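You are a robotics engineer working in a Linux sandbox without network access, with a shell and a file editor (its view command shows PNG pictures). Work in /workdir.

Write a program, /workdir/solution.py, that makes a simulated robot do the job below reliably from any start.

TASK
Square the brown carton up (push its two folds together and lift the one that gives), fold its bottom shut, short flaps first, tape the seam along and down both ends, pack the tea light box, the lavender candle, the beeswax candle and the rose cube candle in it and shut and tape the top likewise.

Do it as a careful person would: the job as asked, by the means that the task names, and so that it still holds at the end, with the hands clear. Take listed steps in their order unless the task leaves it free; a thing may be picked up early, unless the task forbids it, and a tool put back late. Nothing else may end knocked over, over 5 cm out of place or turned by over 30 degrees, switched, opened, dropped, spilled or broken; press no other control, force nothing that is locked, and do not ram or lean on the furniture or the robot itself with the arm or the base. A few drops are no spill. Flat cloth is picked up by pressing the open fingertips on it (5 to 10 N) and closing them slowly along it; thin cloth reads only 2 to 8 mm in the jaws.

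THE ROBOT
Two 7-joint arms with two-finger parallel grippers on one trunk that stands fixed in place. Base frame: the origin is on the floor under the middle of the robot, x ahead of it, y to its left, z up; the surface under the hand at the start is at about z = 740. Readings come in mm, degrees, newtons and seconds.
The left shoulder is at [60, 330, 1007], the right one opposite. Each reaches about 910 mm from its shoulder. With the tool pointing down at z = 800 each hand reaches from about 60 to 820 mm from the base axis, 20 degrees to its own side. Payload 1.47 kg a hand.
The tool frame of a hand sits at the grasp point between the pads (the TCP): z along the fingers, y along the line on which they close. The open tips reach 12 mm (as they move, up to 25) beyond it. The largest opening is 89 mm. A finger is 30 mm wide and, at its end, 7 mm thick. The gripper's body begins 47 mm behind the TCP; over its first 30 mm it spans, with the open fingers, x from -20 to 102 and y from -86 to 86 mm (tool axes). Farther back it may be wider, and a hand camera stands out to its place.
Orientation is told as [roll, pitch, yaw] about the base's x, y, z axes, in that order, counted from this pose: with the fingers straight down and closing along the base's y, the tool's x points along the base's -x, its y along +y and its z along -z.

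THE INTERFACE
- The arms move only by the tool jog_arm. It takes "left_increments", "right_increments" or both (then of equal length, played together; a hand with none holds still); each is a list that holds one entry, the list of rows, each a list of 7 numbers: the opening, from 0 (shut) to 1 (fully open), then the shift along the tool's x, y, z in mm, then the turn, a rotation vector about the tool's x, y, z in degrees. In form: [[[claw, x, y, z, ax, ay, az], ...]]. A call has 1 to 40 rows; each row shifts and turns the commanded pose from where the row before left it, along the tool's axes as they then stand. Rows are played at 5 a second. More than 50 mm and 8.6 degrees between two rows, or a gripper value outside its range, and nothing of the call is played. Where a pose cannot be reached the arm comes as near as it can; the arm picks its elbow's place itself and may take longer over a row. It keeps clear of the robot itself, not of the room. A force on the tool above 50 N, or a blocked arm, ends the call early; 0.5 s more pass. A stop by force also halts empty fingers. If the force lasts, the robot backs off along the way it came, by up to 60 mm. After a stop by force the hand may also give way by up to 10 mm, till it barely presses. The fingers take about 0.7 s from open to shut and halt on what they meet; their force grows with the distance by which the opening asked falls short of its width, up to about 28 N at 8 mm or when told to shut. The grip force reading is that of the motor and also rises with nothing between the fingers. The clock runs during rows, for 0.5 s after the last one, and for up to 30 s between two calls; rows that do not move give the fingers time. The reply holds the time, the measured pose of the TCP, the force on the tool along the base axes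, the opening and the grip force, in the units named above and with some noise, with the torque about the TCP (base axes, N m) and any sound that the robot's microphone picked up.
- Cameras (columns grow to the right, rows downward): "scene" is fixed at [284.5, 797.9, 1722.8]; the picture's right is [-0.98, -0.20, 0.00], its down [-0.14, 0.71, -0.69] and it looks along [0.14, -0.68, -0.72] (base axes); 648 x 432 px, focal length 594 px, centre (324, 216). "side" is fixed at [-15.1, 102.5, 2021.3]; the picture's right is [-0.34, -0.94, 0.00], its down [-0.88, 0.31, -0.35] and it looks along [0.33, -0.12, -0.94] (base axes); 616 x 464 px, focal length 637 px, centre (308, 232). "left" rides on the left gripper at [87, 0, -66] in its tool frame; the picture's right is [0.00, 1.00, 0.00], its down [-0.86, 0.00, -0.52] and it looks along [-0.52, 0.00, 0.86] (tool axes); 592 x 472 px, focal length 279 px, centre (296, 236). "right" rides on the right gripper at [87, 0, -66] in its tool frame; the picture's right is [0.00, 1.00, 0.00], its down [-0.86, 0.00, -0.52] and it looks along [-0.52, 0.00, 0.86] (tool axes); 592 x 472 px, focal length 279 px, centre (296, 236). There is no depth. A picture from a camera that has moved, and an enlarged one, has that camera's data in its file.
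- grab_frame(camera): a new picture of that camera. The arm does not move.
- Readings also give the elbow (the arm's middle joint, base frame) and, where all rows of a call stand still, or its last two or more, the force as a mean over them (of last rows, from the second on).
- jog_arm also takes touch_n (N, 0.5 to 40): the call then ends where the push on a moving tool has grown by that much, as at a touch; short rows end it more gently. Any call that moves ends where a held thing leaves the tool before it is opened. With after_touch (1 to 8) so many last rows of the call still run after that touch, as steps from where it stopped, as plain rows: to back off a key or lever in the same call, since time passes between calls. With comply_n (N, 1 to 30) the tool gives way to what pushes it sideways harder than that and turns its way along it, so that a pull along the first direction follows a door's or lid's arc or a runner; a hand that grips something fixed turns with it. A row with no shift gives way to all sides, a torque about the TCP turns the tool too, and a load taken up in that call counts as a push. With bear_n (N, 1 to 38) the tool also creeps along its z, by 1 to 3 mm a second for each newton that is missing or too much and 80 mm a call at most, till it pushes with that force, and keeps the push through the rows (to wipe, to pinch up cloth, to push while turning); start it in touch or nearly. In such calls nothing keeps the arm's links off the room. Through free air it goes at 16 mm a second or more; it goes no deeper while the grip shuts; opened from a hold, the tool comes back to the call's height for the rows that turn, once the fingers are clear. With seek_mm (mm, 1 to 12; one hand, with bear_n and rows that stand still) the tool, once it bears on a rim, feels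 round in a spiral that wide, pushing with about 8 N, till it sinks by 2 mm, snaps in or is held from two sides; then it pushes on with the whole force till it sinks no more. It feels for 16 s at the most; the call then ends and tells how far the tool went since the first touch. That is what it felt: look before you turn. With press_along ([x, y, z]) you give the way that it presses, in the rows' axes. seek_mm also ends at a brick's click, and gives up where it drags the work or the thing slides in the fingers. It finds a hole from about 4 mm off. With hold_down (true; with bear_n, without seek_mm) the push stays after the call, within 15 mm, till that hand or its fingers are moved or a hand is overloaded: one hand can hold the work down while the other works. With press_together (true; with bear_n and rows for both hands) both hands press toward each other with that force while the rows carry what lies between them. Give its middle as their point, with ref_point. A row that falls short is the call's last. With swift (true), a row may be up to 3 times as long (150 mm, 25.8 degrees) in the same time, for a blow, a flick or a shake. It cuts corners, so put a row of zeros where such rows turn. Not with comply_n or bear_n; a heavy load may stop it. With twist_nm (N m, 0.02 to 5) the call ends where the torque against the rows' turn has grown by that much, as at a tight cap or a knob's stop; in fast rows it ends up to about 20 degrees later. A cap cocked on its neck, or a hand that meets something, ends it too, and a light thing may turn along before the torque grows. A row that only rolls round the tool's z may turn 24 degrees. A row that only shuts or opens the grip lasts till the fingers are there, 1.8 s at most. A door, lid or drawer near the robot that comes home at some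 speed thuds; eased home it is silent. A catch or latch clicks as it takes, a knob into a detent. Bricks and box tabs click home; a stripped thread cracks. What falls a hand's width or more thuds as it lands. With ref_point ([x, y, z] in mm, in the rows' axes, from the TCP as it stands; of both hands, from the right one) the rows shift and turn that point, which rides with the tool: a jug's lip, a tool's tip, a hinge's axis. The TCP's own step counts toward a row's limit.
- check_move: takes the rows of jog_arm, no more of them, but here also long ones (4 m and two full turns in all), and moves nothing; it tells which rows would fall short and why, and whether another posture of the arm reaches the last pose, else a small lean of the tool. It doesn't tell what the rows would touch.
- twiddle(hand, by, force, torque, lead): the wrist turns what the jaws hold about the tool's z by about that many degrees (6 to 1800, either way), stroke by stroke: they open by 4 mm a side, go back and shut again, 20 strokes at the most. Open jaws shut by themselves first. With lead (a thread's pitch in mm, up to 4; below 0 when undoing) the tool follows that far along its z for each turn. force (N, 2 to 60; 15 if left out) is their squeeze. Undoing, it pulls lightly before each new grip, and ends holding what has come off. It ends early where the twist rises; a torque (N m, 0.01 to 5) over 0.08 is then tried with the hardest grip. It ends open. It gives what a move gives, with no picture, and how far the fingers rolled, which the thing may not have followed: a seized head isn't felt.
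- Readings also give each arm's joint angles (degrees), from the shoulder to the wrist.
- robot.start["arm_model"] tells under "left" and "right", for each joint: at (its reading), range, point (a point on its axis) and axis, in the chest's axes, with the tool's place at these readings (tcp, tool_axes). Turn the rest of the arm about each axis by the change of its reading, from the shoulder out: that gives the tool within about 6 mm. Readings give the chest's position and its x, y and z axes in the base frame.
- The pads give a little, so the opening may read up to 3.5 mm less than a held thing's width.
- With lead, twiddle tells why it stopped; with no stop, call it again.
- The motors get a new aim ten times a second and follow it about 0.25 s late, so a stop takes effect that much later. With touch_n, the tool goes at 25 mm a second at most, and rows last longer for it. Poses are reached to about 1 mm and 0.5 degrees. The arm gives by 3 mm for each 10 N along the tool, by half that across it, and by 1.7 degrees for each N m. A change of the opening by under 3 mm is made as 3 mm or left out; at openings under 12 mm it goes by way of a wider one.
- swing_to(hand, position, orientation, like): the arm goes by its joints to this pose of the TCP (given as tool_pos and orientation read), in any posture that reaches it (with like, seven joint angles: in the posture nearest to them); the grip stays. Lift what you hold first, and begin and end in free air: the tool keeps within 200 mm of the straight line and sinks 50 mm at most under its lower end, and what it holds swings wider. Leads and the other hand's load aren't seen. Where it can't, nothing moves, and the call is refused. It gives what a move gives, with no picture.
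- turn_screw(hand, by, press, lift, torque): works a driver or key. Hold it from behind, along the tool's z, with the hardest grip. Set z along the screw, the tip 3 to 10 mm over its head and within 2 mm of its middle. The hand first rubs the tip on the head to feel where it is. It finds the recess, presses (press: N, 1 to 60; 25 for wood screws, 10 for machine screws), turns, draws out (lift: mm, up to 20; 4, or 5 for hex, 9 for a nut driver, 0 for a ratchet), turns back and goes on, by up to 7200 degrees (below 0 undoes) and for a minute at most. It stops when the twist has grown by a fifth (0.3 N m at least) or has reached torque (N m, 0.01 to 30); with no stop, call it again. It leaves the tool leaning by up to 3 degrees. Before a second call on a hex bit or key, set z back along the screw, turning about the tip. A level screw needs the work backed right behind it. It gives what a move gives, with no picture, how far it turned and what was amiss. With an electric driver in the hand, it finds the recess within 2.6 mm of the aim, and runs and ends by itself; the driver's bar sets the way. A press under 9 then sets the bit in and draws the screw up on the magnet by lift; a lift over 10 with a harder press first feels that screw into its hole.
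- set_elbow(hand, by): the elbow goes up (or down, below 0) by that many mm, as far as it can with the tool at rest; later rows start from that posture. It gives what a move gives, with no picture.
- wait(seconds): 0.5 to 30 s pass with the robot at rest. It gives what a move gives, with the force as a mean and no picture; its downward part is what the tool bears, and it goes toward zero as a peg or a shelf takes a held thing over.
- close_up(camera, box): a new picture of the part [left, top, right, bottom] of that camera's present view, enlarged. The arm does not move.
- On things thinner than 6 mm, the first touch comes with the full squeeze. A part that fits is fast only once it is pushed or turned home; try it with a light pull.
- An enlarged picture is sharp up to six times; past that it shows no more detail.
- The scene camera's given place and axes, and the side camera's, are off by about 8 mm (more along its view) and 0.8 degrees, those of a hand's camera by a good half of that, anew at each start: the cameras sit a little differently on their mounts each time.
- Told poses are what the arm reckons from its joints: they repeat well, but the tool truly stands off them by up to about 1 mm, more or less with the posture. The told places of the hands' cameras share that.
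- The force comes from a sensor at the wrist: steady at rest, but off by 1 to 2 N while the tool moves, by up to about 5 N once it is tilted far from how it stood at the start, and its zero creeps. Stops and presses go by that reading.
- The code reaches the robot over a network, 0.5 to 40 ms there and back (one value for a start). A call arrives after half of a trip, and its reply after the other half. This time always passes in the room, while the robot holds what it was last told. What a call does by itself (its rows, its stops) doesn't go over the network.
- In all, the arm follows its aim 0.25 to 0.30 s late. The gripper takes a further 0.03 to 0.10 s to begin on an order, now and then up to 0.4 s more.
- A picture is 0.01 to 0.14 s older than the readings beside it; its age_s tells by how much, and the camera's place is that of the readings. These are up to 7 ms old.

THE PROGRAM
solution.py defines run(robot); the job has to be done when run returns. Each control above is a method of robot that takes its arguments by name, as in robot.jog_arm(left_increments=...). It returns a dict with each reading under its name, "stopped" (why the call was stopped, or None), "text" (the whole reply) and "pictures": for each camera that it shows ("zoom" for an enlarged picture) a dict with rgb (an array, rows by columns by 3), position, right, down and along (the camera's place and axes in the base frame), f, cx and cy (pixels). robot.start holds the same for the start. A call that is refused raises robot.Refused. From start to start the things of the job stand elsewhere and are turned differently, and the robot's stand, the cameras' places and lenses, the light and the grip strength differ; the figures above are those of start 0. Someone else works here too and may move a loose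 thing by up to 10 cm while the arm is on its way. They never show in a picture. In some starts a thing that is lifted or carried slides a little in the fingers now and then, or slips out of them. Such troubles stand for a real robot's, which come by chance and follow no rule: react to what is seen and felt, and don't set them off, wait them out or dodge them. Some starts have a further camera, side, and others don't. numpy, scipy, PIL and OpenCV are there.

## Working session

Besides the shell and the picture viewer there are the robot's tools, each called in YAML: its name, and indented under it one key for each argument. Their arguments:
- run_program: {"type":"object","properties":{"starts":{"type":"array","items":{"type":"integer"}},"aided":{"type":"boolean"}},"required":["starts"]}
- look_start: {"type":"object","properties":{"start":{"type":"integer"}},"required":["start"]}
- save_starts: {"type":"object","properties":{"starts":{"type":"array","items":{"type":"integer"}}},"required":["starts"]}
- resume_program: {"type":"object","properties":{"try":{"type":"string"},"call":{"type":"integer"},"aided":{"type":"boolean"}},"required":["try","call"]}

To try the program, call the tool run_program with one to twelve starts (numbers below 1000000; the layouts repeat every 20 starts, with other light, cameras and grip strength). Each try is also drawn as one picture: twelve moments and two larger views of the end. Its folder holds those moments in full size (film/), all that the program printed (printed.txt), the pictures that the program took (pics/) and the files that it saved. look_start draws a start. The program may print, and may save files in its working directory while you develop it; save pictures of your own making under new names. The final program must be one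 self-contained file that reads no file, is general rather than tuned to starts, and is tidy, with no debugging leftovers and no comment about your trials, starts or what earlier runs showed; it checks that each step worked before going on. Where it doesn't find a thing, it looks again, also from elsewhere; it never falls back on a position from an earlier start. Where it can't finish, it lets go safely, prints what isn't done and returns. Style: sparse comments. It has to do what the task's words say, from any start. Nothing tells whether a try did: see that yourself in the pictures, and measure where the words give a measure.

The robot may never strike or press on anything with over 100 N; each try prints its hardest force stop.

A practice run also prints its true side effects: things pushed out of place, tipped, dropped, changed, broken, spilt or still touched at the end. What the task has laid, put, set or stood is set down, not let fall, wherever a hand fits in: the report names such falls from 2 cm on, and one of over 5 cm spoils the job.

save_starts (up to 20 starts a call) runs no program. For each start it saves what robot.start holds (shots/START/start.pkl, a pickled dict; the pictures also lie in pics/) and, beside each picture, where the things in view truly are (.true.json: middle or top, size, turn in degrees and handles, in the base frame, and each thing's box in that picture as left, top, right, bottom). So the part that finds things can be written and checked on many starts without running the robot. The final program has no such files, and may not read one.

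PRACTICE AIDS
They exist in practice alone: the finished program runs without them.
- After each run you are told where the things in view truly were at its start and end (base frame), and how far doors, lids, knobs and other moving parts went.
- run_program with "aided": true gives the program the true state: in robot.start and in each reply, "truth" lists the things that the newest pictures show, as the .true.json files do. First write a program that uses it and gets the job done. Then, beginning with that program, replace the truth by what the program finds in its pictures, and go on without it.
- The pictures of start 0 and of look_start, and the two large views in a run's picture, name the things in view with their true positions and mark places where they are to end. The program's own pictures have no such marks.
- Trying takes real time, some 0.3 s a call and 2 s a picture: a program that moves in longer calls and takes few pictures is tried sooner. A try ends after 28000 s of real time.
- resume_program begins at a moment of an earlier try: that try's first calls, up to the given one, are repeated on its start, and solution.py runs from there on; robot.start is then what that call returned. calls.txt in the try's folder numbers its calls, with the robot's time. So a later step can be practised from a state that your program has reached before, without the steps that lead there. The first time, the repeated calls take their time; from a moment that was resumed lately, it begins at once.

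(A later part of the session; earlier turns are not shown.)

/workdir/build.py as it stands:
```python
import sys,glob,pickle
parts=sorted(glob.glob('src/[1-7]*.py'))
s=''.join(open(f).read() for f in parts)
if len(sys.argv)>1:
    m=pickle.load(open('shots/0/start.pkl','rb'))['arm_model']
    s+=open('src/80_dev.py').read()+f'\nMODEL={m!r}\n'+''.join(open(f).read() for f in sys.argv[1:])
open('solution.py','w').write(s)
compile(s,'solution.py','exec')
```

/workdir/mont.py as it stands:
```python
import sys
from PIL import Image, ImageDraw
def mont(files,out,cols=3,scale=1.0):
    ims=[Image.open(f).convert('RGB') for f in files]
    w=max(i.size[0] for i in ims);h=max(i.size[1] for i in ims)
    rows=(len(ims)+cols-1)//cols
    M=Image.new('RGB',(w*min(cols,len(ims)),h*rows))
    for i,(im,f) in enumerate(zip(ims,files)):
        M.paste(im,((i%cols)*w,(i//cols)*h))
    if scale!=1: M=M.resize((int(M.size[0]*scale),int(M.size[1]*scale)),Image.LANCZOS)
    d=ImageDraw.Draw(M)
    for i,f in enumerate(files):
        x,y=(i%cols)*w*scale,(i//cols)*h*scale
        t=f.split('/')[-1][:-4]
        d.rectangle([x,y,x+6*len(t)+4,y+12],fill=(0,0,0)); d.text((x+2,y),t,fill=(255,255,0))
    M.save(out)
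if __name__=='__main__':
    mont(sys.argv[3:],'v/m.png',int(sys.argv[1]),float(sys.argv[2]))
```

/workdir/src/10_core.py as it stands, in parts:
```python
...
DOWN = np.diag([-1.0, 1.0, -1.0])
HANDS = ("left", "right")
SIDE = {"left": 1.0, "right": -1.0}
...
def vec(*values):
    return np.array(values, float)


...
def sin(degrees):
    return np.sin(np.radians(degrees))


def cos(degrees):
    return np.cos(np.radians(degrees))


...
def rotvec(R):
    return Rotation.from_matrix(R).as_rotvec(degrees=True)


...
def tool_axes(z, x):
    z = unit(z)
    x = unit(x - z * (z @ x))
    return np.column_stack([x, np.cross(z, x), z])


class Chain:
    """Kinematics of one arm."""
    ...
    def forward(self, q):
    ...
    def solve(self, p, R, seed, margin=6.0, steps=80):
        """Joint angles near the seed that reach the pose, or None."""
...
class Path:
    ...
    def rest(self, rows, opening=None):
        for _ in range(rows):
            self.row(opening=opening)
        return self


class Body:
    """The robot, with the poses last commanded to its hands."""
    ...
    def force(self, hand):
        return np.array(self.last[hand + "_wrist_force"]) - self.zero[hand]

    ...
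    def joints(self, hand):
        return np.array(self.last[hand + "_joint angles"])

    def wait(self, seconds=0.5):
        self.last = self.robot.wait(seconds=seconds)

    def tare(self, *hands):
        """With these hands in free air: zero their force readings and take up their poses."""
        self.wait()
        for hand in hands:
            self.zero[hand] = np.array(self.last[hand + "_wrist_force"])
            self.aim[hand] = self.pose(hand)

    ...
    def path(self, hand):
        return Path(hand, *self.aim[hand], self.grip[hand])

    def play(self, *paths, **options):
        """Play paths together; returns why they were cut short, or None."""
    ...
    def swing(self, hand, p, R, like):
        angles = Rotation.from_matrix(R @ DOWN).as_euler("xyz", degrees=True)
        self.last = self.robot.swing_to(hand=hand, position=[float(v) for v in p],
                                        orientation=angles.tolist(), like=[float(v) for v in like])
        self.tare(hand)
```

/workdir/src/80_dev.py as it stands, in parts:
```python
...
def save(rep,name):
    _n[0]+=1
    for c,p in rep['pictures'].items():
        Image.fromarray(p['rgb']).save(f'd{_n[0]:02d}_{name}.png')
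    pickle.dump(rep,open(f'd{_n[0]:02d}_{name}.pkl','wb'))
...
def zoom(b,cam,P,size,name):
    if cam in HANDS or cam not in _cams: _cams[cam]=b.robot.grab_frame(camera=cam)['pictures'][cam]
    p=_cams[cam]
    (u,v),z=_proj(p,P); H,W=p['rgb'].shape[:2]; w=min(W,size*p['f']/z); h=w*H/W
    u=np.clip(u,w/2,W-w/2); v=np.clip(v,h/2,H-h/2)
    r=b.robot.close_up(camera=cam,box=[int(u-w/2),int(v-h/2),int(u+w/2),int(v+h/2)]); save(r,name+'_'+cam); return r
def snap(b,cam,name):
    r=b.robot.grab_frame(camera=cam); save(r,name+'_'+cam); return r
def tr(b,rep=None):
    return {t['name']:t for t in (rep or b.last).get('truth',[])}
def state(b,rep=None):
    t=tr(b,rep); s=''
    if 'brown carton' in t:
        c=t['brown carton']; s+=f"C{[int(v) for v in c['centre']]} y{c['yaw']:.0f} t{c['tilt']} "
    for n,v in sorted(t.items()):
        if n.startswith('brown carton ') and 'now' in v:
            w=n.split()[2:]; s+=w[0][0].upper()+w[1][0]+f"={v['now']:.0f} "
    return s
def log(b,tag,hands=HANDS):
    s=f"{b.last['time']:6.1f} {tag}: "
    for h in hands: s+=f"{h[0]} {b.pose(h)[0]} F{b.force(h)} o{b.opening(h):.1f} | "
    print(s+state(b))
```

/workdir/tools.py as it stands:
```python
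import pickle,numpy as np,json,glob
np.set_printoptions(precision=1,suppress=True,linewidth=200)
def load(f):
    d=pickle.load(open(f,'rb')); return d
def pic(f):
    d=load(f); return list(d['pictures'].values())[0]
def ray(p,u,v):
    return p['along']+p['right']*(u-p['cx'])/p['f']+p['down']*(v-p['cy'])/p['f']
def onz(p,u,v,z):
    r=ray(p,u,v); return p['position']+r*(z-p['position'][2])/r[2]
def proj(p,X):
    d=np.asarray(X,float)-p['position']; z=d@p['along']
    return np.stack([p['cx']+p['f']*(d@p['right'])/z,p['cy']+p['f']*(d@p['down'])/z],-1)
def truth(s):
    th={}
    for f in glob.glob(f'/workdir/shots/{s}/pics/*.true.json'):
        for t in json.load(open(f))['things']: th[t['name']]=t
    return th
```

```bash
cd /workdir; python3 -c "
from tools import *
r=load('runs/003_start0/n1.pkl');print(list(r),r['text'])
r=load('runs/003_start0/g1.pkl');print(list(r),r['text'])
"; sed -i '/^for f in sorted/,/joint angles.\])$/{/joint angles.\])$/!d}' t_ik.py; cat > t_ik.py <<'EOF'
exec(open('src/10_core.py').read())
from tools import *
d=load('shots/0/start.pkl');ch={h:Chain(d['arm_model'][h],np.array(d['chest position'])) for h in HANDS}
for s in [4,17]:
    r=load(f'shots/{s}/start.pkl')
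    for h in HANDS:
        p,R,_,_=ch[h].forward(np.array(r[h+'_joint angles']))
        Rm=Rotation.from_euler('xyz',r[h+'_orientation'],degrees=True).as_matrix()@DOWN
        print(h,p-r[h+'_tool_pos'],rotvec(R.T@Rm),r[h+'_joint angles'])
import time
for h in HANDS:
  s=SIDE[h]
  for tilt in [0,30,60,90]:
    R=tool_axes(vec(0,-s*sin(tilt),-cos(tilt)),vec(0,s*cos(tilt),-sin(tilt)))
    for j7 in [-150,150]:
        t=time.time();q=ch[h].solve(vec(420,-150+s*100,800),R,vec(20,0,0,90,0,80,j7));print(h,tilt,j7,q,round(time.time()-t,3))
EOF
python3 t_ik.py
```

```text
['stopped', 'text', '2.96 times; it has an f, cx and cy of its own', 'truth', 'pictures'] 2.96 times; it has an f, cx and cy of its own
['stopped', 'text', 'taken', 'truth', 'pictures'] taken
left [-0.   0.6 -0.1] [ 0.1 -0.   0. ] [108.9, -47.3, -81.7, 98.8, -46.7, 90.1, -148.9]
right [ 0.3 -0.1 -0.4] [-0.  -0.1  0. ] [41.5, -7.2, -13.0, 121.3, -1.8, 65.7, -150.6]
left [-0.1 -0.2 -0.3] [ 0.1 -0.   0.1] [-93.5, -19.1, 75.2, 112.0, 19.3, 73.9, 155.4]
right [-0.1 -0.1 -0.7] [-0.1 -0.1 -0.1] [36.9, -8.5, 3.7, 112.3, 0.6, 76.3, -139.5]
left 0 -150 None 0.02
left 0 150 [ 34.5  24.   12.7 115.6  -7.8  41.3 141.9] 0.002
left 30 -150 None 0.02
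left 30 150 [ 23.4  19.5  20.9 129.6  53.6  18.7  82.5] 0.002
left 60 -150 [ 154.6  -62.1 -133.   119.3 -109.6  -21.  -158.2] 0.007
left 60 150 [ 34.7  22.8  -3.2 131.6 105.   50.7  29.3] 0.003
left 90 -150 [ 147.6  -95.9 -129.1  106.1 -123.1  -35.7 -168.9] 0.004
left 90 150 [ 22.1  40.3  -1.2 128.7 111.   86.7  10.6] 0.003
right 0 -150 None 0.02
right 0 150 [ 17.7  -0.5  -5.2 149.5  -0.1  31.1 102.7] 0.002
right 30 -150 None 0.019
right 30 150 [ 16.3   2.6 -16.3 147.6  49.9  41.9  48.5] 0.002
right 60 -150 None 0.02
right 60 150 [  1.2  18.9 -18.2 138.8  66.4  73.4  21.6] 0.003
right 90 -150 None 0.02
right 90 150 [-22.2  41.5  -3.6 125.9  66.   97.4  10.6] 0.004
```

```bash
cd /workdir; cat > src/t1.py <<'EOF'
def tip(o): return np.sqrt(55**2-(o/2-9)**2)-30
def run(robot):
    b=Body(robot,MODEL); T=tr(b)
    c=T['brown carton']; u=vec(cos(c['yaw']),sin(c['yaw']),0); C=vec(*c['centre'][:2],740)
    O=70
    def pose(h,P,tilt,d=0):
        out=-u*SIDE[h]
        R=tool_axes(-out*sin(tilt)-Z*cos(tilt),out*cos(tilt)-Z*sin(tilt))
        return P-R@vec(-15,0,tip(O)-d),R
    L=C-95*u; Rf=C+225*u
    for h,P in (('left',L),('right',Rf)):
        p,R=pose(h,P+Z*260,0)
        q=b.chain[h].solve(p,R,vec(20,0,0,100,0,70,120))
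        b.swing(h,p,R,q); print(q,b.joints(h))
    zoom(b,'scene',b.aim['left'][0]+Z*90,500,'hand')
    b.play(*[b.path(h).to(*pose(h,P+Z*15,0),opening=O).rest(3) for h,P in (('left',L-8*u),('right',Rf+8*u))])
    b.tare(*HANDS); log(b,'above')
    for h in HANDS:
        print(b.play(b.path(h).by(-Z*25,speed=10),touch_n=3)); log(b,'touch'); print(b.aim[h][0])
        b.play(b.path(h).by(Z*3).rest(2)); log(b,'up'); print(b.aim[h][0])
    b.play(*[b.path(h).to(*pose(h,P+Z*1.2,0),speed=20).rest(3) for h,P in (('left',L),('right',Rf+3*u))])
    log(b,'near')
    print(b.play(b.path('right').by(-u*10,speed=4),touch_n=3)); log(b,'touch')
    P0=b.aim['right'][0]+b.aim['right'][1]@vec(-15,0,tip(O))
    print('P0',P0,(P0-C)@u)
    H=C+95*u+Z*3
    d=7
    r0=P0+Z*d-H; rad=np.linalg.norm(r0)-0.5; a0=np.degrees(np.arcsin(r0[2]/rad))
    def at(th):
        a=a0+th-2
        return pose('left',L+Z*(1.2+30*sin(np.clip((th-55)*0.8,0,55))),np.clip((th-55)*0.8,0,55)),pose('right',H+rad*(u*cos(a)+Z*sin(a)),0,d+np.clip((th-50)*0.25,0,10))
    def sweep(t0,t1,n):
        pl,pr=b.path('left'),b.path('right')
        for th in np.linspace(t0,t1,n+1)[1:]:
            l,r=at(th); pl.row(*l); pr.row(*r)
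        s=b.play(pl.rest(3),pr); log(b,f'th {t1} {s}')
    prev=2
    for th in [5,10,20,30,45,60,75,90]:
        sweep(prev,th,8); prev=th
    snap(b,'side','90'); zoom(b,'scene',C+Z*80,500,'90')
    b.play(b.path('right').by(u*60,speed=30).rest(3)); log(b,'back')
    b.wait(5); log(b,'5s')
    b.play(b.path('right').by(-u*60,speed=30).rest(3)); log(b,'again')
    sweep(90,105,8)
    snap(b,'side','105')
    b.play(b.path('right').by(u*80,speed=30).rest(3)); log(b,'back')
    b.wait(10); log(b,'10s')
    b.play(b.path('right').by(-u*80,speed=30).rest(3)); log(b,'again')
    sweep(105,120,8)
    snap(b,'side','120')
    b.play(b.path('right').by(u*100,speed=30).rest(3)); log(b,'back')
    b.wait(10); log(b,'10s')
    snap(b,'side','end')
EOF
python3 build.py src/t1.py
```

```text
(no output)
```

run_program:
  starts: [7]
  aided: true

```text
start 7: the program crashed; ended at 54 s after 31 calls; force stops 2, the hardest at 53 N; side effects: order carton right is still touched; order carton left is still touched; picture: runs/004_start7/film.png
truly, at the start (base frame, mm): brown carton middle [519.0, -118.0, 742.0], turned -94.0 degrees; tea light box middle [626.0, 74.0, 758.0], turned 121.0 degrees; brown carton inside top [475.0, -115.0, 808.0], turned -94.0 degrees; lavender candle middle [454.0, 106.0, 760.0], turned -95.0 degrees; beeswax candle middle [763.0, 72.0, 757.0], turned -5.0 degrees; rose cube candle middle [744.0, -42.0, 758.0], turned -69.0 degrees; brown carton back bottom flap middle [426.0, -241.0, 750.0], turned to 0.0 degrees (shut 90.0, open 0.0); brown carton right bottom flap middle [427.0, -271.0, 744.0], turned to -0.0 degrees (shut 90.0, open 0.0); brown carton back wall middle [509.0, -248.0, 750.0], turned to 178.0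 degrees (shut 90.0, open 0.0); brown carton front bottom flap middle [436.0, -112.0, 742.0], turned to 0.0 degrees (shut 90.0, open 0.0); brown carton left bottom flap middle [442.0, -82.0, 748.0], turned to 0.0 degrees (shut 90.0, open 0.0); brown carton right wall middle [507.0, -278.0, 744.0], turned to 2.0 degrees (shut 90.0, open 0.0); brown carton left wall middle [522.0, -88.0, 748.0], turned to 2.0 degrees (shut 90.0, open 0.0); brown carton back top flap middle [593.0, -254.0, 750.0], turned to 0.0 degrees (shut 90.0, open 0.0); brown carton right top flap middle [587.0, -284.0, 744.0], turned to -0.0 degrees (shut 90.0, open 0.0); brown carton front top flap middle [603.0, -125.0, 742.0], turned to 0.0 degrees (shut 90.0, open 0.0)
truly, at the end (base frame, mm): brown carton middle [526.0, -85.0, 777.0], turned -94.0 degrees; tea light box middle [626.0, 74.0, 758.0], turned 121.0 degrees; brown carton inside top [484.0, -58.0, 840.0], turned -94.0 degrees; lavender candle middle [454.0, 106.0, 760.0], turned -95.0 degrees; beeswax candle middle [763.0, 72.0, 757.0], turned -5.0 degrees; rose cube candle middle [744.0, -42.0, 758.0], turned -69.0 degrees; brown carton left wall middle [528.0, -55.0, 772.0], turned to 2.0 degrees (shut 90.0, open 0.0); brown carton right wall middle [516.0, -233.0, 838.0], turned to 2.0 degrees (shut 90.0, open 0.0); brown carton left top flap middle [608.0, -61.0, 771.0], turned to 0.0 degrees (shut 90.0, open 0.0); brown carton left bottom flap middle [449.0, -49.0, 773.0], turned to 0.0 degrees (shut 90.0, open 0.0); brown carton back wall middle [518.0, -203.0, 833.0], turned to 178.0 degrees (shut 90.0, open 0.0); brown carton right bottom flap middle [436.0, -227.0, 839.0], turned to -0.0 degrees (shut 90.0, open 0.0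); brown carton right top flap middle [596.0, -239.0, 837.0], turned to -0.0 degrees (shut 90.0, open 0.0); brown carton front top flap middle [610.0, -92.0, 776.0], turned to 0.0 degrees (shut 90.0, open 0.0); brown carton front bottom flap middle [443.0, -79.0, 778.0], turned to -0.0 degrees (shut 90.0, open 0.0); brown carton back bottom flap middle [435.0, -197.0, 834.0], turned to 0.0 degrees (shut 90.0, open 0.0)
truly, parts that move: brown carton back bottom flap turns from 90 (shut) to 0 (open) degrees: 0 at the start, 0 to 0 on the way, 0 at the end; brown carton right bottom flap turns from 90 (shut) to 0 (open) degrees: -0 at the start, -0 to -0 on the way, -0 at the end; brown carton back wall turns from 90 (shut) to 0 (open) degrees: 178 at the start, 178 to 178 on the way, 178 at the end; brown carton front bottom flap turns from 90 (shut) to 0 (open) degrees: 0 at the start, 0 to 0 on the way, -0 at the end; brown carton left bottom flap turns from 90 (shut) to 0 (open) degrees: 0 at the start, 0 to 0 on the way, 0 at the end; brown carton right wall turns from 90 (shut) to 0 (open) degrees: 2 at the start, 2 to 2 on the way, 2 at the end; brown carton left wall turns from 90 (shut) to 0 (open) degrees: 2 at the start, 2 to 2 on the way, 2 at the end; brown carton back top flap turns from 90 (shut) to 0 (open) degrees: 0 at the start, 0 to 0 on the way, 0 at the end
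0 | r [ 502.5 -355.2  765.9] F[ 0.4 -2.6 -0.6] o70.0 | C[519, -115, 743] y-94 t1 Bt=0 Bw=178 Fb=0 Lb=0 Lt=0 Lw=2 Rb=-0 Rt=-0 Rw=2 
  36.7 th 10 None: l [526.1  -5.9 759.8] F[-0.4  2.9  0.2] o70.0 | r [ 502.2 -354.6  777.4] F[ 0.4 -2.9 -0.6] o70.0 | C[519, -115, 747] y-94 t3 Bt=0 Bw=178 Fb=0 Lb=0 Lt=0 Lw=2 Rb=-0 Rt=-0 Rw=2 
  39.5 th 20 None: l [526.5  -4.  759.9] F[-0.4  5.2  0.7] o70.0 | r [ 502.8 -350.7  799.1] F[ 0.1 -5.7  0. ] o70.0 | C[520, -113, 753] y-94 t7 Bt=0 Bw=178 Fb=-0 Ft=0 Lb=0 Lt=0 Lw=2 Rb=-0 Rt=-0 Rw=2 
  44.2 th 30 fell short: l [527.4  -1.  759.8] F[-0.5  9.3  1.9] o70.0 | r [ 504.1 -344.1  819.8] F[  0.  -10.6   1.2] o70.0 | C[521, -109, 759] y-94 t11 Bt=0 Bw=178 Fb=-0 Ft=-0 Lb=0 Lt=0 Lw=2 Rb=-0 Rt=-0 Rw=2 
  48.9 th 45 fell short: l [529.6   4.4 759.3] F[-0.7 23.8  4.9] o70.4 | r [ 505.7 -330.9  850.5] F[ -1.4 -29.    7.8] o70.7 | C[522, -102, 768] y-94 t16 Bt=0 Bw=178 Fb=-0 Ft=-0 Lb=0 Lt=0 Lw=2 Rb=-0 Rt=-0 Rw=2 
  51.3 th 60 stopped in row 5 (right hand): the force on the tool passed its limit at 53 N (the readings are from after the stop); the commanded pose is now the measured one: l [530.1   7.5 759.8] F[0.1 2.5 0.7] o70.0 | r [ 506.7 -326.   859.5] F[-0.1 -2.8  0.2] o70.0 | C[523, -98, 771] y-94 t18 Bt=0 Bw=178 Fb=-0 Ft=-0 Lb=0 Lt=0 Lw=2 Rb=-0 Rt=-0 Rw=2 
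  53.6 th 75 stopped in row 5 (right hand): the force on the tool passed its limit at 52 N (the readings are from after the stop); the commanded pose is now the measured one: l [535.5  20.3 760.3] F[0.8 3.4 0.6] o70.0 | r [ 509.4 -308.2  875.3] F[ 0.1 -3.6  0.9] o69.7 | C[526, -85, 777] y-94 t22 Bb=0 Bw=178 Fb=-0 Ft=0 Lb=0 Lt=0 Lw=2 Rb=-0 Rt=-0 Rw=2 
Traceback (most recent call last):
  File "solution.py", line 301, in run
    sweep(prev,th,8); prev=th
    ~~~~~^^^^^^^^^^^
  File "solution.py", line 298, in sweep
    s=b.play(pl.rest(3),pr); log(b,f'th {t1} {s}')
  File "solution.py", line 201, in play
    self.last = self.robot.jog_arm(**increments, **options)
                ~~~~~~~~~~~~~~~~~~^^^^^^^^^^^^^^^^^^^^^^^^^
Refused: row 1 steps farther than a row can; nothing moved
```

```bash
cd /workdir; R=runs/004_start7; head -20 $R/printed.txt | cut -c1-220; python3 mont.py 2 1 $R/d01*.png $R/film/11*.png
```

```text
[ 30.6  20.    6.8  82.7  -2.4  77.4 123.4] [ 31.2  20.1   6.1  82.6  -2.4  77.5 123.1]
[  9.9  -6.9 -12.8 115.8  -1.6  70.9  91.7] [ 15.4  -7.  -17.8 115.7  -2.4  71.1  92.5]
  17.1 above: l [526.   -0.9 773.7] F[0. 0. 0.] o70.0 | r [ 501.8 -365.   772.8] F[0. 0. 0.] o70.0 | C[519, -118, 742] y-94 t0 Bt=0 Bw=178 Fb=0 Lb=0 Lt=0 Lw=2 Rb=-0 Rt=-0 Rw=2 
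stopped in row 10 (left hand): the force on the tool changed by as much as was asked; the commanded pose now lies on the row's line, as far along as the tool got
  20.7 touch: l [527.1  -0.9 759.3] F[-0.2  0.3  0.6] o70.0 | r [ 501.8 -365.   772.8] F[ 0.1 -0.1  0. ] o70.0 | C[519, -118, 742] y-94 t0 Bt=0 Bw=178 Fb=0 Lb=0 Lt=0 Lw=2 Rb=-0 Rt=-0 Rw=2 
[527.1  -0.9 759.1]
  21.8 up: l [526.6  -1.  762.7] F[ 0.   0.  -0.1] o70.0 | r [ 501.8 -365.   772.8] F[0. 0. 0.] o70.0 | C[519, -118, 742] y-94 t0 Bt=0 Bw=178 Fb=0 Lb=0 Lt=0 Lw=2 Rb=-0 Rt=-0 Rw=2 
[527.1  -0.9 762.1]
stopped in row 10 (right hand): the force on the tool changed by as much as was asked; the commanded pose now lies on the row's line, as far along as the tool got
  25.2 touch: l [526.6  -0.9 762.5] F[ 0.   0.1 -0.1] o70.0 | r [ 501.9 -365.3  758.5] F[ 0.  -0.3  0.2] o70.0 | C[519, -118, 742] y-94 t0 Bt=0 Bw=178 Fb=0 Lb=0 Lt=0 Lw=2 Rb=-0 Rt=-0 Rw=2 
[ 501.9 -365.3  758.4]
  26.4 up: l [526.6  -0.9 762.5] F[ 0.   0.  -0.1] o70.0 | r [ 501.8 -365.5  761.7] F[-0.1 -0.3 -0.3] o70.0 | C[519, -118, 742] y-94 t0 Bt=0 Bw=178 Fb=0 Lb=0 Lt=0 Lw=2 Rb=-0 Rt=-0 Rw=2 
[ 501.9 -365.3  761.4]
  27.9 near: l [525.8  -8.2 760.4] F[-0.1  0.1 -0.1] o70.0 | r [ 502.1 -360.8  759.2] F[ 0.  -0.3 -0.1] o70.0 | C[519, -118, 742] y-94 t0 Bt=0 Bw=178 Fb=0 Lb=0 Lt=0 Lw=2 Rb=-0 Rt=-0 Rw=2 
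stopped in row 9 (right hand): the force on the tool changed by as much as was asked; the commanded pose now lies on the row's line, as far along as the tool got
  31.3 touch: l [525.8  -6.7 760.1] F[-0.2  0.7  0. ] o70.0 | r [ 502.4 -356.   759.4] F[ 0.1 -0.5 -0.3] o70.0 | C[519, -116, 742] y-94 t0 Bt=0 Bw=178 Fb=0 Lb=0 Lt=0 Lw=2 Rb=-0 Rt=-0 Rw=2 
P0 [ 503.5 -341.1  740.9] 223.60117908468965
  34.0 th 5 None: l [526.1  -6.1 759.9] F[-0.4  2.6  0.1] o70.0 | r [ 502.5 -355.2  765.9] F[ 0.4 -2.6 -0.6] o70.0 | C[519, -115, 743] y-94 t1 Bt=0 Bw=178 Fb=0 Lb=0 Lt=0 Lw=2 Rb=-0 Rt=-0 Rw=2 
  36.7 th 10 None: l [526.1  -5.9 759.8] F[-0.4  2.9  0.2] o70.0 | r [ 502.2 -354.6  777.4] F[ 0.4 -2.9 -0.6] o70.0 | C[519, -115, 747] y-94 t3 Bt=0 Bw=178 Fb=0 Lb=0 Lt=0 Lw=2 Rb=-0 Rt=-0 Rw=2 
  39.5 th 20 None: l [526.5  -4.  759.9] F[-0.4  5.2  0.7] o70.0 | r [ 502.8 -350.7  799.1] F[ 0.1 -5.7  0. ] o70.0 | C[520, -113, 753] y-94 t7 Bt=0 Bw=178 Fb=-0 Ft=0 Lb=0 Lt=0 Lw=2 Rb=-0 Rt=-0 Rw=2 
```

View /workdir/v/m.png

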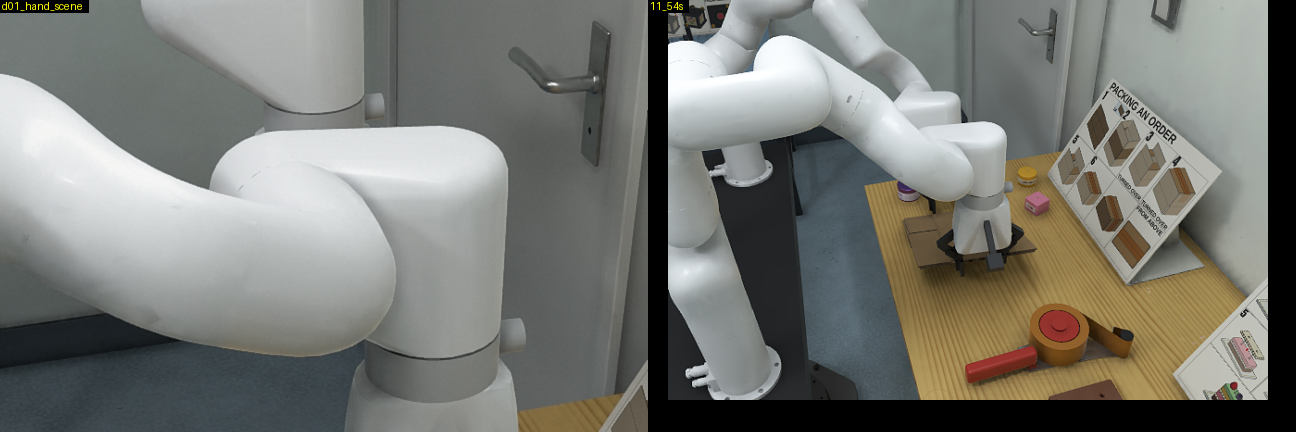

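```bash
cd /workdir
cat > src/t1.py <<'EOF'
def tip(o): return np.sqrt(55**2-(o/2-9)**2)-30
def run(robot):
    b=Body(robot,MODEL); T=tr(b)
    b.astray=lambda h:False
    c=T['brown carton']; u=vec(cos(c['yaw']),sin(c['yaw']),0); C=vec(*c['centre'][:2],740)
    O=60
    def pose(h,P,tilt,d=0):
        out=-u*SIDE[h]
        R=tool_axes(-out*sin(tilt)-Z*cos(tilt),out*cos(tilt)-Z*sin(tilt))
        return P-R@vec(-15,0,tip(O)-d),R
    L=C-95*u; Rf=C+225*u
    for h,P in (('left',L),('right',Rf)):
        p,R=pose(h,P+Z*260,0)
        q=b.chain[h].solve(p,R,vec(20,0,0,100,0,70,120))
        b.swing(h,p,R,q)
    b.play(*[b.path(h).to(*pose(h,P+Z*25,0),opening=O).rest(3) for h,P in (('left',L-8*u),('right',Rf+8*u))])
    b.tare(*HANDS); log(b,'above')
    for zl,tl,zr,trr in [(1,0,1,0),(1,0,8.5,0),(3,4,8.5,8)]:
        print('trial',zl,tl,zr,trr)
        C=vec(*tr(b)['brown carton']['centre'][:2],740); L=C-95*u; Rf=C+225*u
        b.play(b.path('left').to(*pose('left',L-2*u+Z*zl,tl),speed=20).rest(3),b.path('right').to(*pose('right',Rf+2*u+Z*zr,trr),speed=20).rest(3))
        for i in range(14):
            b.play(b.path('left').by(u*1.5,rows=3).rest(2),b.path('right').by(-u*1.5,rows=3)); log(b,'push')
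            if abs(b.force('right')@u)>36: break
        b.play(b.path('left').by(-u*(1.5*i+6),rows=6).rest(2),b.path('right').by(u*(1.5*i+6),rows=6)); log(b,'back')
EOF
sed -i "s/            w=n.split()\[2:\]; s+=/            w=n.split()[2:]\n            if w[1]=='wall' or abs(v['now'])>0.6: s+=/" src/80_dev.py
python3 build.py src/t1.py
```

```text
(no output)
```

run_program:
  starts: [7]
  aided: true

```text
start 7: the program ran to its end; ended at 94 s after 56 calls; force stops 0; side effects: none; picture: runs/005_start7/film.png
truly, at the start (base frame, mm): brown carton middle [519.0, -118.0, 742.0], turned -94.0 degrees; tea light box middle [626.0, 74.0, 758.0], turned 121.0 degrees; brown carton inside top [475.0, -115.0, 808.0], turned -94.0 degrees; lavender candle middle [454.0, 106.0, 760.0], turned -95.0 degrees; beeswax candle middle [763.0, 72.0, 757.0], turned -5.0 degrees; rose cube candle middle [744.0, -42.0, 758.0], turned -69.0 degrees; brown carton back bottom flap middle [426.0, -241.0, 750.0], turned to 0.0 degrees (shut 90.0, open 0.0); brown carton right bottom flap middle [427.0, -271.0, 744.0], turned to -0.0 degrees (shut 90.0, open 0.0); brown carton back wall middle [509.0, -248.0, 750.0], turned to 178.0 degrees (shut 90.0, open 0.0); brown carton front bottom flap middle [436.0, -112.0, 742.0], turned to 0.0 degrees (shut 90.0, open 0.0); brown carton left bottom flap middle [442.0, -82.0, 748.0], turned to 0.0 degrees (shut 90.0, open 0.0); brown carton right wall middle [507.0, -278.0, 744.0], turned to 2.0 degrees (shut 90.0, open 0.0); brown carton left wall middle [522.0, -88.0, 748.0], turned to 2.0 degrees (shut 90.0, open 0.0); brown carton back top flap middle [593.0, -254.0, 750.0], turned to 0.0 degrees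 (shut 90.0, open 0.0); brown carton right top flap middle [587.0, -284.0, 744.0], turned to -0.0 degrees (shut 90.0, open 0.0); brown carton front top flap middle [603.0, -125.0, 742.0], turned to 0.0 degrees (shut 90.0, open 0.0)
truly, at the end (base frame, mm): brown carton middle [517.0, -117.0, 742.0], turned -94.0 degrees; tea light box middle [626.0, 74.0, 758.0], turned 121.0 degrees; brown carton inside top [472.0, -114.0, 808.0], turned -94.0 degrees; lavender candle middle [454.0, 106.0, 760.0], turned -95.0 degrees; beeswax candle middle [763.0, 72.0, 757.0], turned -5.0 degrees; rose cube candle middle [744.0, -42.0, 758.0], turned -69.0 degrees; brown carton left wall middle [519.0, -87.0, 748.0], turned to 2.0 degrees (shut 90.0, open 0.0); brown carton right wall middle [506.0, -277.0, 744.0], turned to 2.0 degrees (shut 90.0, open 0.0); brown carton left top flap middle [599.0, -92.0, 748.0], turned to 0.0 degrees (shut 90.0, open 0.0); brown carton back wall middle [508.0, -246.0, 750.0], turned to 178.0 degrees (shut 90.0, open 0.0); brown carton left bottom flap middle [439.0, -81.0, 748.0], turned to 0.0 degrees (shut 90.0, open 0.0); brown carton right top flap middle [586.0, -282.0, 744.0], turned to -0.0 degrees (shut 90.0, open 0.0); brown carton right bottom flap middle [426.0, -271.0, 744.0], turned to 0.0 degrees (shut 90.0, open 0.0); red tape gun middle [587.0, -441.0, 769.0], turned 2.0 degrees; brown carton front top flap middle [601.0, -122.0, 742.0], turned to 0.0 degrees (shut 90.0, open 0.0); brown carton back top flap middle [592.0, -252.0, 750.0], turned to 0.0 degrees (shut 90.0, open 0.0)
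truly, parts that move: brown carton back bottom flap turns from 90 (shut) to 0 (open) degrees: 0 at the start, 0 to 0 on the way, 0 at the end; brown carton right bottom flap turns from 90 (shut) to 0 (open) degrees: -0 at the start, -0 to -0 on the way, 0 at the end; brown carton back wall turns from 90 (shut) to 0 (open) degrees: 178 at the start, 177.9 to 178 on the way, 178 at the end; brown carton front bottom flap turns from 90 (shut) to 0 (open) degrees: 0 at the start, 0 to 0 on the way, 0 at the end; brown carton left bottom flap turns from 90 (shut) to 0 (open) degrees: 0 at the start, 0 to 0 on the way, 0 at the end; brown carton right wall turns from 90 (shut) to 0 (open) degrees: 2 at the start, 2 to 2.1 on the way, 2 at the end; brown carton left wall turns from 90 (shut) to 0 (open) degrees: 2 at the start, 2 to 2.1 on the way, 2 at the end; brown carton back top flap turns from 90 (shut) to 0 (open) degrees: 0 at the start, 0 to 0 on the way, 0 at the end
  -0.5 762.4] F[0. 0. 0.] o59.9 | r [ 501.7 -363.1  769.3] F[ 0.1  0.4 -0.1] o59.9 | C[518, -117, 742] y-94 t0 Bw=178 Lw=2 Rw=2 
trial 3 4 8.5 8
  71.8 push: l [525.3  -5.6 762.7] F[ 0.  -0.2  0.2] o59.9 | r [ 501.5 -359.4  766.8] F[ 0.   0.2 -0.1] o59.9 | C[518, -117, 742] y-94 t0 Bw=178 Lw=2 Rw=2 
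  73.4 push: l [526.   -6.  762.8] F[0.1 2.6 0.5] o59.9 | r [ 501.2 -359.2  766.6] F[-0.1 -2.3  0.2] o59.9 | C[518, -117, 742] y-94 t0 Bw=178 Lw=2 Rw=2 
  74.9 push: l [526.   -5.9 762.8] F[0.1 3.9 0.9] o59.9 | r [ 501.1 -358.9  766.6] F[ 0.  -4.3  0. ] o59.9 | C[518, -117, 742] y-94 t0 Bw=178 Lw=2 Rw=2 
  76.4 push: l [526.6  -6.1 762.6] F[-0.4  6.5  1.9] o59.9 | r [ 501.4 -358.9  766.7] F[-0.1 -7.2 -0.2] o59.9 | C[518, -117, 742] y-94 t0 Bw=178 Lw=2 Rw=2 
  78.0 push: l [526.5  -5.6 762.7] F[0.6 8.2 0.9] o59.9 | r [ 501.8 -358.   766.9] F[-0.3 -8.1 -0.3] o59.9 | C[518, -116, 742] y-94 t0 Bw=178 Lw=2 Rw=2 
  79.5 push: l [526.9  -5.6 762.7] F[-0.2 10.   1.6] o59.9 | r [ 501.7 -357.9  767. ] F[ -0.2 -10.6  -0.1] o59.9 | C[519, -116, 742] y-94 t0 Bw=178 Lw=2 Rw=2 
  81.0 push: l [527.1  -5.7 762.7] F[-0.2 12.5  2.4] o59.9 | r [ 501.7 -357.8  766.8] F[ -0.7 -12.6   1.4] o59.9 | C[519, -116, 742] y-94 t0 Bw=178 Lw=2 Rw=2 
  82.6 push: l [527.8  -5.5 762.8] F[ 0.7 14.6  2.7] o59.9 | r [ 501.8 -357.6  766.9] F[ -0.3 -15.6   1.1] o59.9 | C[519, -116, 742] y-94 t0 Bw=178 Lw=2 Rw=2 
  84.1 push: l [528.   -5.6 762.8] F[-0.9 16.8  4. ] o60.5 | r [ 501.7 -357.5  766.9] F[ -0.7 -17.2   1.2] o59.9 | C[519, -116, 742] y-94 t0 Bw=178 Lw=2 Rw=2 
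  85.6 push: l [528.2  -5.7 762.8] F[-1.2 19.3  4.7] o60.5 | r [ 501.8 -357.5  766.9] F[ -0.9 -18.7   1.3] o59.9 | C[519, -116, 742] y-94 t0 Bw=178 Lw=2 Rw=2 
  87.2 push: l [528.8  -5.8 762.8] F[-1.1 20.7  5.1] o60.5 | r [ 501.7 -357.6  766.8] F[ -0.6 -21.6   0.9] o59.9 | C[520, -116, 742] y-94 t0 Bw=178 Lw=2 Rw=2 
  88.7 push: l [529.1  -5.8 762.8] F[-1.4 23.1  6. ] o60.8 | r [ 501.7 -357.5  766.9] F[ -1.  -23.1   0.9] o59.9 | C[520, -116, 742] y-94 t0 Bw=178 Lw=2 Rw=2 
  90.2 push: l [529.3  -5.7 762.8] F[-1.2 24.5  6.4] o60.8 | r [ 502.1 -357.3  766.9] F[ -1.6 -25.8   1. ] o59.9 | C[520, -116, 742] y-94 t0 Bw=178 Lw=2 Rw=2 
  91.8 push: l [529.6  -5.8 762.8] F[-0.9 26.5  5.5] o60.8 | r [ 502.  -357.2  766.9] F[ -1.2 -27.7   0.9] o59.9 | C[520, -116, 742] y-94 t0 Bw=178 Lw=2 Rw=2 
  93.9 back: l [525.9   0.1 764.5] F[ 0.1 -0.3  0.2] o59.9 | r [ 500.4 -364.9  765.7] F[0.2 0.1 0. ] o59.9 | C[517, -117, 742] y-94 t0 Bw=178 Lw=2 Rw=2
```

```bash
cd /workdir; R=runs/005_start7; sed -n '1,33p' $R/printed.txt | awk 'NR%3==1' | cut -c1-170; python3 -c "
from PIL import Image
im=Image.open('shots/0/pics/000_left.png').crop((60,0,240,140)).resize((900,700),Image.BICUBIC)
im2=Image.open('runs/003_start0/n2_zoom.png').crop((340,20,520,330)).resize((406,700),Image.BICUBIC)
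M=Image.new('RGB',(1306,700));M.paste(im,(0,0));M.paste(im2,(900,0));M.save('v/m.png')"
```

```text
  16.7 above: l [527.1  -0.4 786.1] F[0. 0. 0.] o59.9 | r [ 500.6 -365.1  785.9] F[0. 0. 0.] o59.9 | C[519, -118, 742] y-94 t0 Bw=178 Lw=2 Rw=2 
  22.3 push: l [526.3  -7.7 761.5] F[-0.9  2.5  1.2] o59.9 | r [ 502.6 -357.5  762. ] F[ 0.7 -2.6  0.1] o59.9 | C[519, -118, 742] y-95 t0 Bw=178 Lw=2 Rw=2 
  26.9 push: l [527.2  -7.6 761.2] F[-1.7  9.4  3.4] o60.5 | r [ 502.8 -356.6  762.1] F[ 1.  -8.9 -0.2] o59.9 | C[520, -117, 742] y-95 t0 Bw=178 Lw=2 Rw=2 
  31.5 push: l [527.8  -7.8 761.5] F[-2.2 14.9  4.8] o60.8 | r [ 503.4 -356.7  762.3] F[  0.4 -14.8  -0.1] o59.9 | C[520, -117, 742] y-95 t0 Bw=178 Lw=2 Rw=2 
  36.1 push: l [528.2  -7.9 761.3] F[-2.2 21.3  6.8] o61.2 | r [ 503.3 -356.5  762.4] F[  0.  -21.1   0.3] o59.9 | C[521, -117, 742] y-95 t0 Bw=178 Lw=2 Rw=2 
  40.7 push: l [529.4  -7.9 761.2] F[-3.3 26.7  7.8] o61.6 | r [ 502.9 -356.2  762. ] F[ -0.3 -27.3   0.3] o59.9 | C[521, -117, 742] y-95 t0 Bw=178 Lw=2 Rw=2 
  46.2 push: l [526.4  -6.5 761.6] F[0.1 0.  0. ] o59.9 | r [ 502.3 -357.3  769.1] F[ 0.3  0.1 -0.3] o59.9 | C[519, -117, 742] y-94 t0 Bw=178 Lw=2 Rw=2 
  50.8 push: l [526.7  -7.3 761.7] F[-1.5  7.4  2.7] o59.9 | r [ 502.2 -356.3  769.1] F[ 0.6 -7.1 -0.3] o59.9 | C[519, -117, 742] y-94 t0 Bw=178 Lw=2 Rw=2 
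  55.4 push: l [527.   -7.3 761.6] F[-1.7 12.8  4.2] o60.5 | r [ 501.9 -356.   769.2] F[  0.  -13.4   0. ] o59.9 | C[519, -117, 742] y-94 t0 Bw=178 Lw=2 Rw=2 
  60.0 push: l [528.6  -7.6 761.6] F[-2.2 19.3  6. ] o60.8 | r [ 502.4 -355.7  769.4] F[  0.  -19.7   0. ] o59.9 | C[520, -117, 742] y-95 t0 Bw=178 Lw=2 Rw=2 
  64.6 push: l [529.2  -7.7 761.7] F[-2.2 25.3  8. ] o61.2 | r [ 502.3 -355.4  769.5] F[ -0.4 -26.    0. ] o59.9 | C[520, -116, 742] y-95 t0 Bw=178 Lw=2 Rw=2 
```

```bash
cd /workdir; python3 - <<'EOF'
s=open('src/t1.py').read()
i=s.index('    for zl,tl,zr,trr in')
s=s[:i]+'''    for zl,tl,zr,trr,F,lift in [(1,0,1,0,15,'right'),(1,0,1,0,15,'left'),(3,4,8.5,8,15,'right'),(1,0,1,0,35,'right'),(1,0,1,0,35,'left'),(1,0,8.5,0,35,'right'),(3,4,8.5,8,35,'right')]:
        print('trial',zl,tl,zr,trr,F,lift)
        C=vec(*tr(b)['brown carton']['centre'][:2],740); L=C-95*u; Rf=C+225*u
        b.play(b.path('left').to(*pose('left',L-2*u+Z*zl,tl),speed=20).rest(3),b.path('right').to(*pose('right',Rf+2*u+Z*zr,trr),speed=20).rest(3))
        s=2+0.72*F
        b.play(b.path('left').by(u*s,rows=8).rest(2),b.path('right').by(-u*s,rows=8)); log(b,'push')
        for i in range(3):
            b.play(b.path(lift).by(Z*4,rows=4).rest(2)); log(b,'lift')
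        ok=max(tr(b).get(f'brown carton {w} wall',{'now':0})['now'] for w in ('left','right'))>3
        b.play(b.path(lift).by(-Z*12,rows=4).rest(2))
        b.play(b.path('left').by(-u*(s+4),rows=6).rest(2),b.path('right').by(u*(s+4),rows=6)); log(b,'back')
    print(' '*1500)
'''
open('src/t1.py','w').write(s)
EOF
python3 build.py src/t1.py
```

```text
(no output)
```

run_program:
  starts: [7]
  aided: true

```text
start 7: the program ran to its end; ended at 113 s after 57 calls; force stops 0; side effects: none; picture: runs/006_start7/film.png
truly, at the start (base frame, mm): brown carton middle [519.0, -118.0, 742.0], turned -94.0 degrees; tea light box middle [626.0, 74.0, 758.0], turned 121.0 degrees; brown carton inside top [475.0, -115.0, 808.0], turned -94.0 degrees; lavender candle middle [454.0, 106.0, 760.0], turned -95.0 degrees; beeswax candle middle [763.0, 72.0, 757.0], turned -5.0 degrees; rose cube candle middle [744.0, -42.0, 758.0], turned -69.0 degrees; brown carton back bottom flap middle [426.0, -241.0, 750.0], turned to 0.0 degrees (shut 90.0, open 0.0); brown carton right bottom flap middle [427.0, -271.0, 744.0], turned to -0.0 degrees (shut 90.0, open 0.0); brown carton back wall middle [509.0, -248.0, 750.0], turned to 178.0 degrees (shut 90.0, open 0.0); brown carton front bottom flap middle [436.0, -112.0, 742.0], turned to 0.0 degrees (shut 90.0, open 0.0); brown carton left bottom flap middle [442.0, -82.0, 748.0], turned to 0.0 degrees (shut 90.0, open 0.0); brown carton right wall middle [507.0, -278.0, 744.0], turned to 2.0 degrees (shut 90.0, open 0.0); brown carton left wall middle [522.0, -88.0, 748.0], turned to 2.0 degrees (shut 90.0, open 0.0); brown carton back top flap middle [593.0, -254.0, 750.0], turned to 0.0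 degrees (shut 90.0, open 0.0); brown carton right top flap middle [587.0, -284.0, 744.0], turned to -0.0 degrees (shut 90.0, open 0.0); brown carton front top flap middle [603.0, -125.0, 742.0], turned to 0.0 degrees (shut 90.0, open 0.0)
truly, at the end (base frame, mm): brown carton middle [522.0, -134.0, 742.0], turned -94.0 degrees; tea light box middle [626.0, 74.0, 758.0], turned 121.0 degrees; brown carton inside top [477.0, -131.0, 808.0], turned -94.0 degrees; lavender candle middle [454.0, 106.0, 760.0], turned -95.0 degrees; beeswax candle middle [763.0, 72.0, 757.0], turned -5.0 degrees; rose cube candle middle [744.0, -42.0, 758.0], turned -69.0 degrees; brown carton left wall middle [523.0, -104.0, 748.0], turned to 2.0 degrees (shut 90.0, open 0.0); brown carton right wall middle [511.0, -294.0, 744.0], turned to 2.0 degrees (shut 90.0, open 0.0); red tape gun middle [587.0, -441.0, 769.0], turned 2.0 degrees; brown carton left bottom flap middle [444.0, -98.0, 748.0], turned to 0.0 degrees (shut 90.0, open 0.0); brown carton left top flap middle [603.0, -109.0, 748.0], turned to 0.0 degrees (shut 90.0, open 0.0); brown carton right bottom flap middle [431.0, -288.0, 744.0], turned to -0.0 degrees (shut 90.0, open 0.0); brown carton back wall middle [513.0, -263.0, 750.0], turned to 178.0 degrees (shut 90.0, open 0.0); brown carton right top flap middle [591.0, -299.0, 744.0], turned to -0.0 degrees (shut 90.0, open 0.0); brown carton back bottom flap middle [429.0, -258.0, 750.0], turned to 0.0 degrees (shut 90.0, open 0.0); brown carton front bottom flap middle [438.0, -128.0, 742.0], turned to 0.1 degrees (shut 90.0, open 0.0)
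truly, parts that move: brown carton back bottom flap turns from 90 (shut) to 0 (open) degrees: 0 at the start, 0 to 0 on the way, 0 at the end; brown carton right bottom flap turns from 90 (shut) to 0 (open) degrees: -0 at the start, -0 to -0 on the way, -0 at the end; brown carton back wall turns from 90 (shut) to 0 (open) degrees: 178 at the start, 172.4 to 178 on the way, 178 at the end; brown carton front bottom flap turns from 90 (shut) to 0 (open) degrees: 0 at the start, 0 to 0.1 on the way, 0.1 at the end; brown carton left bottom flap turns from 90 (shut) to 0 (open) degrees: 0 at the start, 0 to 0 on the way, 0 at the end; brown carton right wall turns from 90 (shut) to 0 (open) degrees: 2 at the start, 2 to 7.6 on the way, 2 at the end; brown carton left wall turns from 90 (shut) to 0 (open) degrees: 2 at the start, 2 to 7.6 on the way, 2 at the end; brown carton back top flap turns from 90 (shut) to 0 (open) degrees: 0 at the start, 0 to 0 on the way, 0 at the end
y-95 t0 Bw=173 Lw=7 Rw=7 
  99.4 back: l [529.7   2.7 761.6] F[ 0.2 -0.2  0.2] o59.9 | r [ 503.2 -380.1  769.9] F[ 0.2  0.3 -0.4] o59.9 | C[522, -123, 742] y-94 t0 Bw=178 Lw=2 Rw=2 
trial 3 4 8.5 8 35 right
 103.9 push: l [532.9 -22.3 762.7] F[-0.7 19.8  6.5] o60.8 | r [ 505.  -373.9  767.9] F[ -1.8 -20.4   0.8] o59.9 | C[524, -133, 742] y-94 t0 Bw=178 Lw=2 Rw=2 
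 105.6 lift: l [533.1 -22.3 762.6] F[-0.3 19.8  6.5] o60.8 | r [ 504.3 -373.6  771.8] F[ -1.7 -19.7   0.2] o59.9 | C[524, -133, 742] y-94 t0 Bw=176 Lw=4 Rw=4 
 107.3 lift: l [533.3 -22.3 762.6] F[ 0.  19.7  6.4] o60.8 | r [ 505.  -373.3  776.3] F[ -1.9 -19.3   0.5] o59.9 | C[524, -133, 742] y-94 t0 Bw=174 Lw=6 Rw=6 
 109.1 lift: l [533.4 -22.3 762.6] F[ 0.2 19.5  6.1] o60.8 | r [ 504.9 -372.9  779.9] F[ -1.5 -18.3   0.6] o59.9 | C[524, -133, 742] y-94 t0 Bw=173 Lw=7 Rw=7 
 112.9 back: l [529.8  -5.7 763.2] F[ 0.  -0.3  0.2] o59.9 | r [ 502.5 -392.6  768. ] F[ 0.2  0.2 -0.3] o59.9 | C[522, -134, 742] y-94 t0 Bw=178 Lw=2 Rw=2
```

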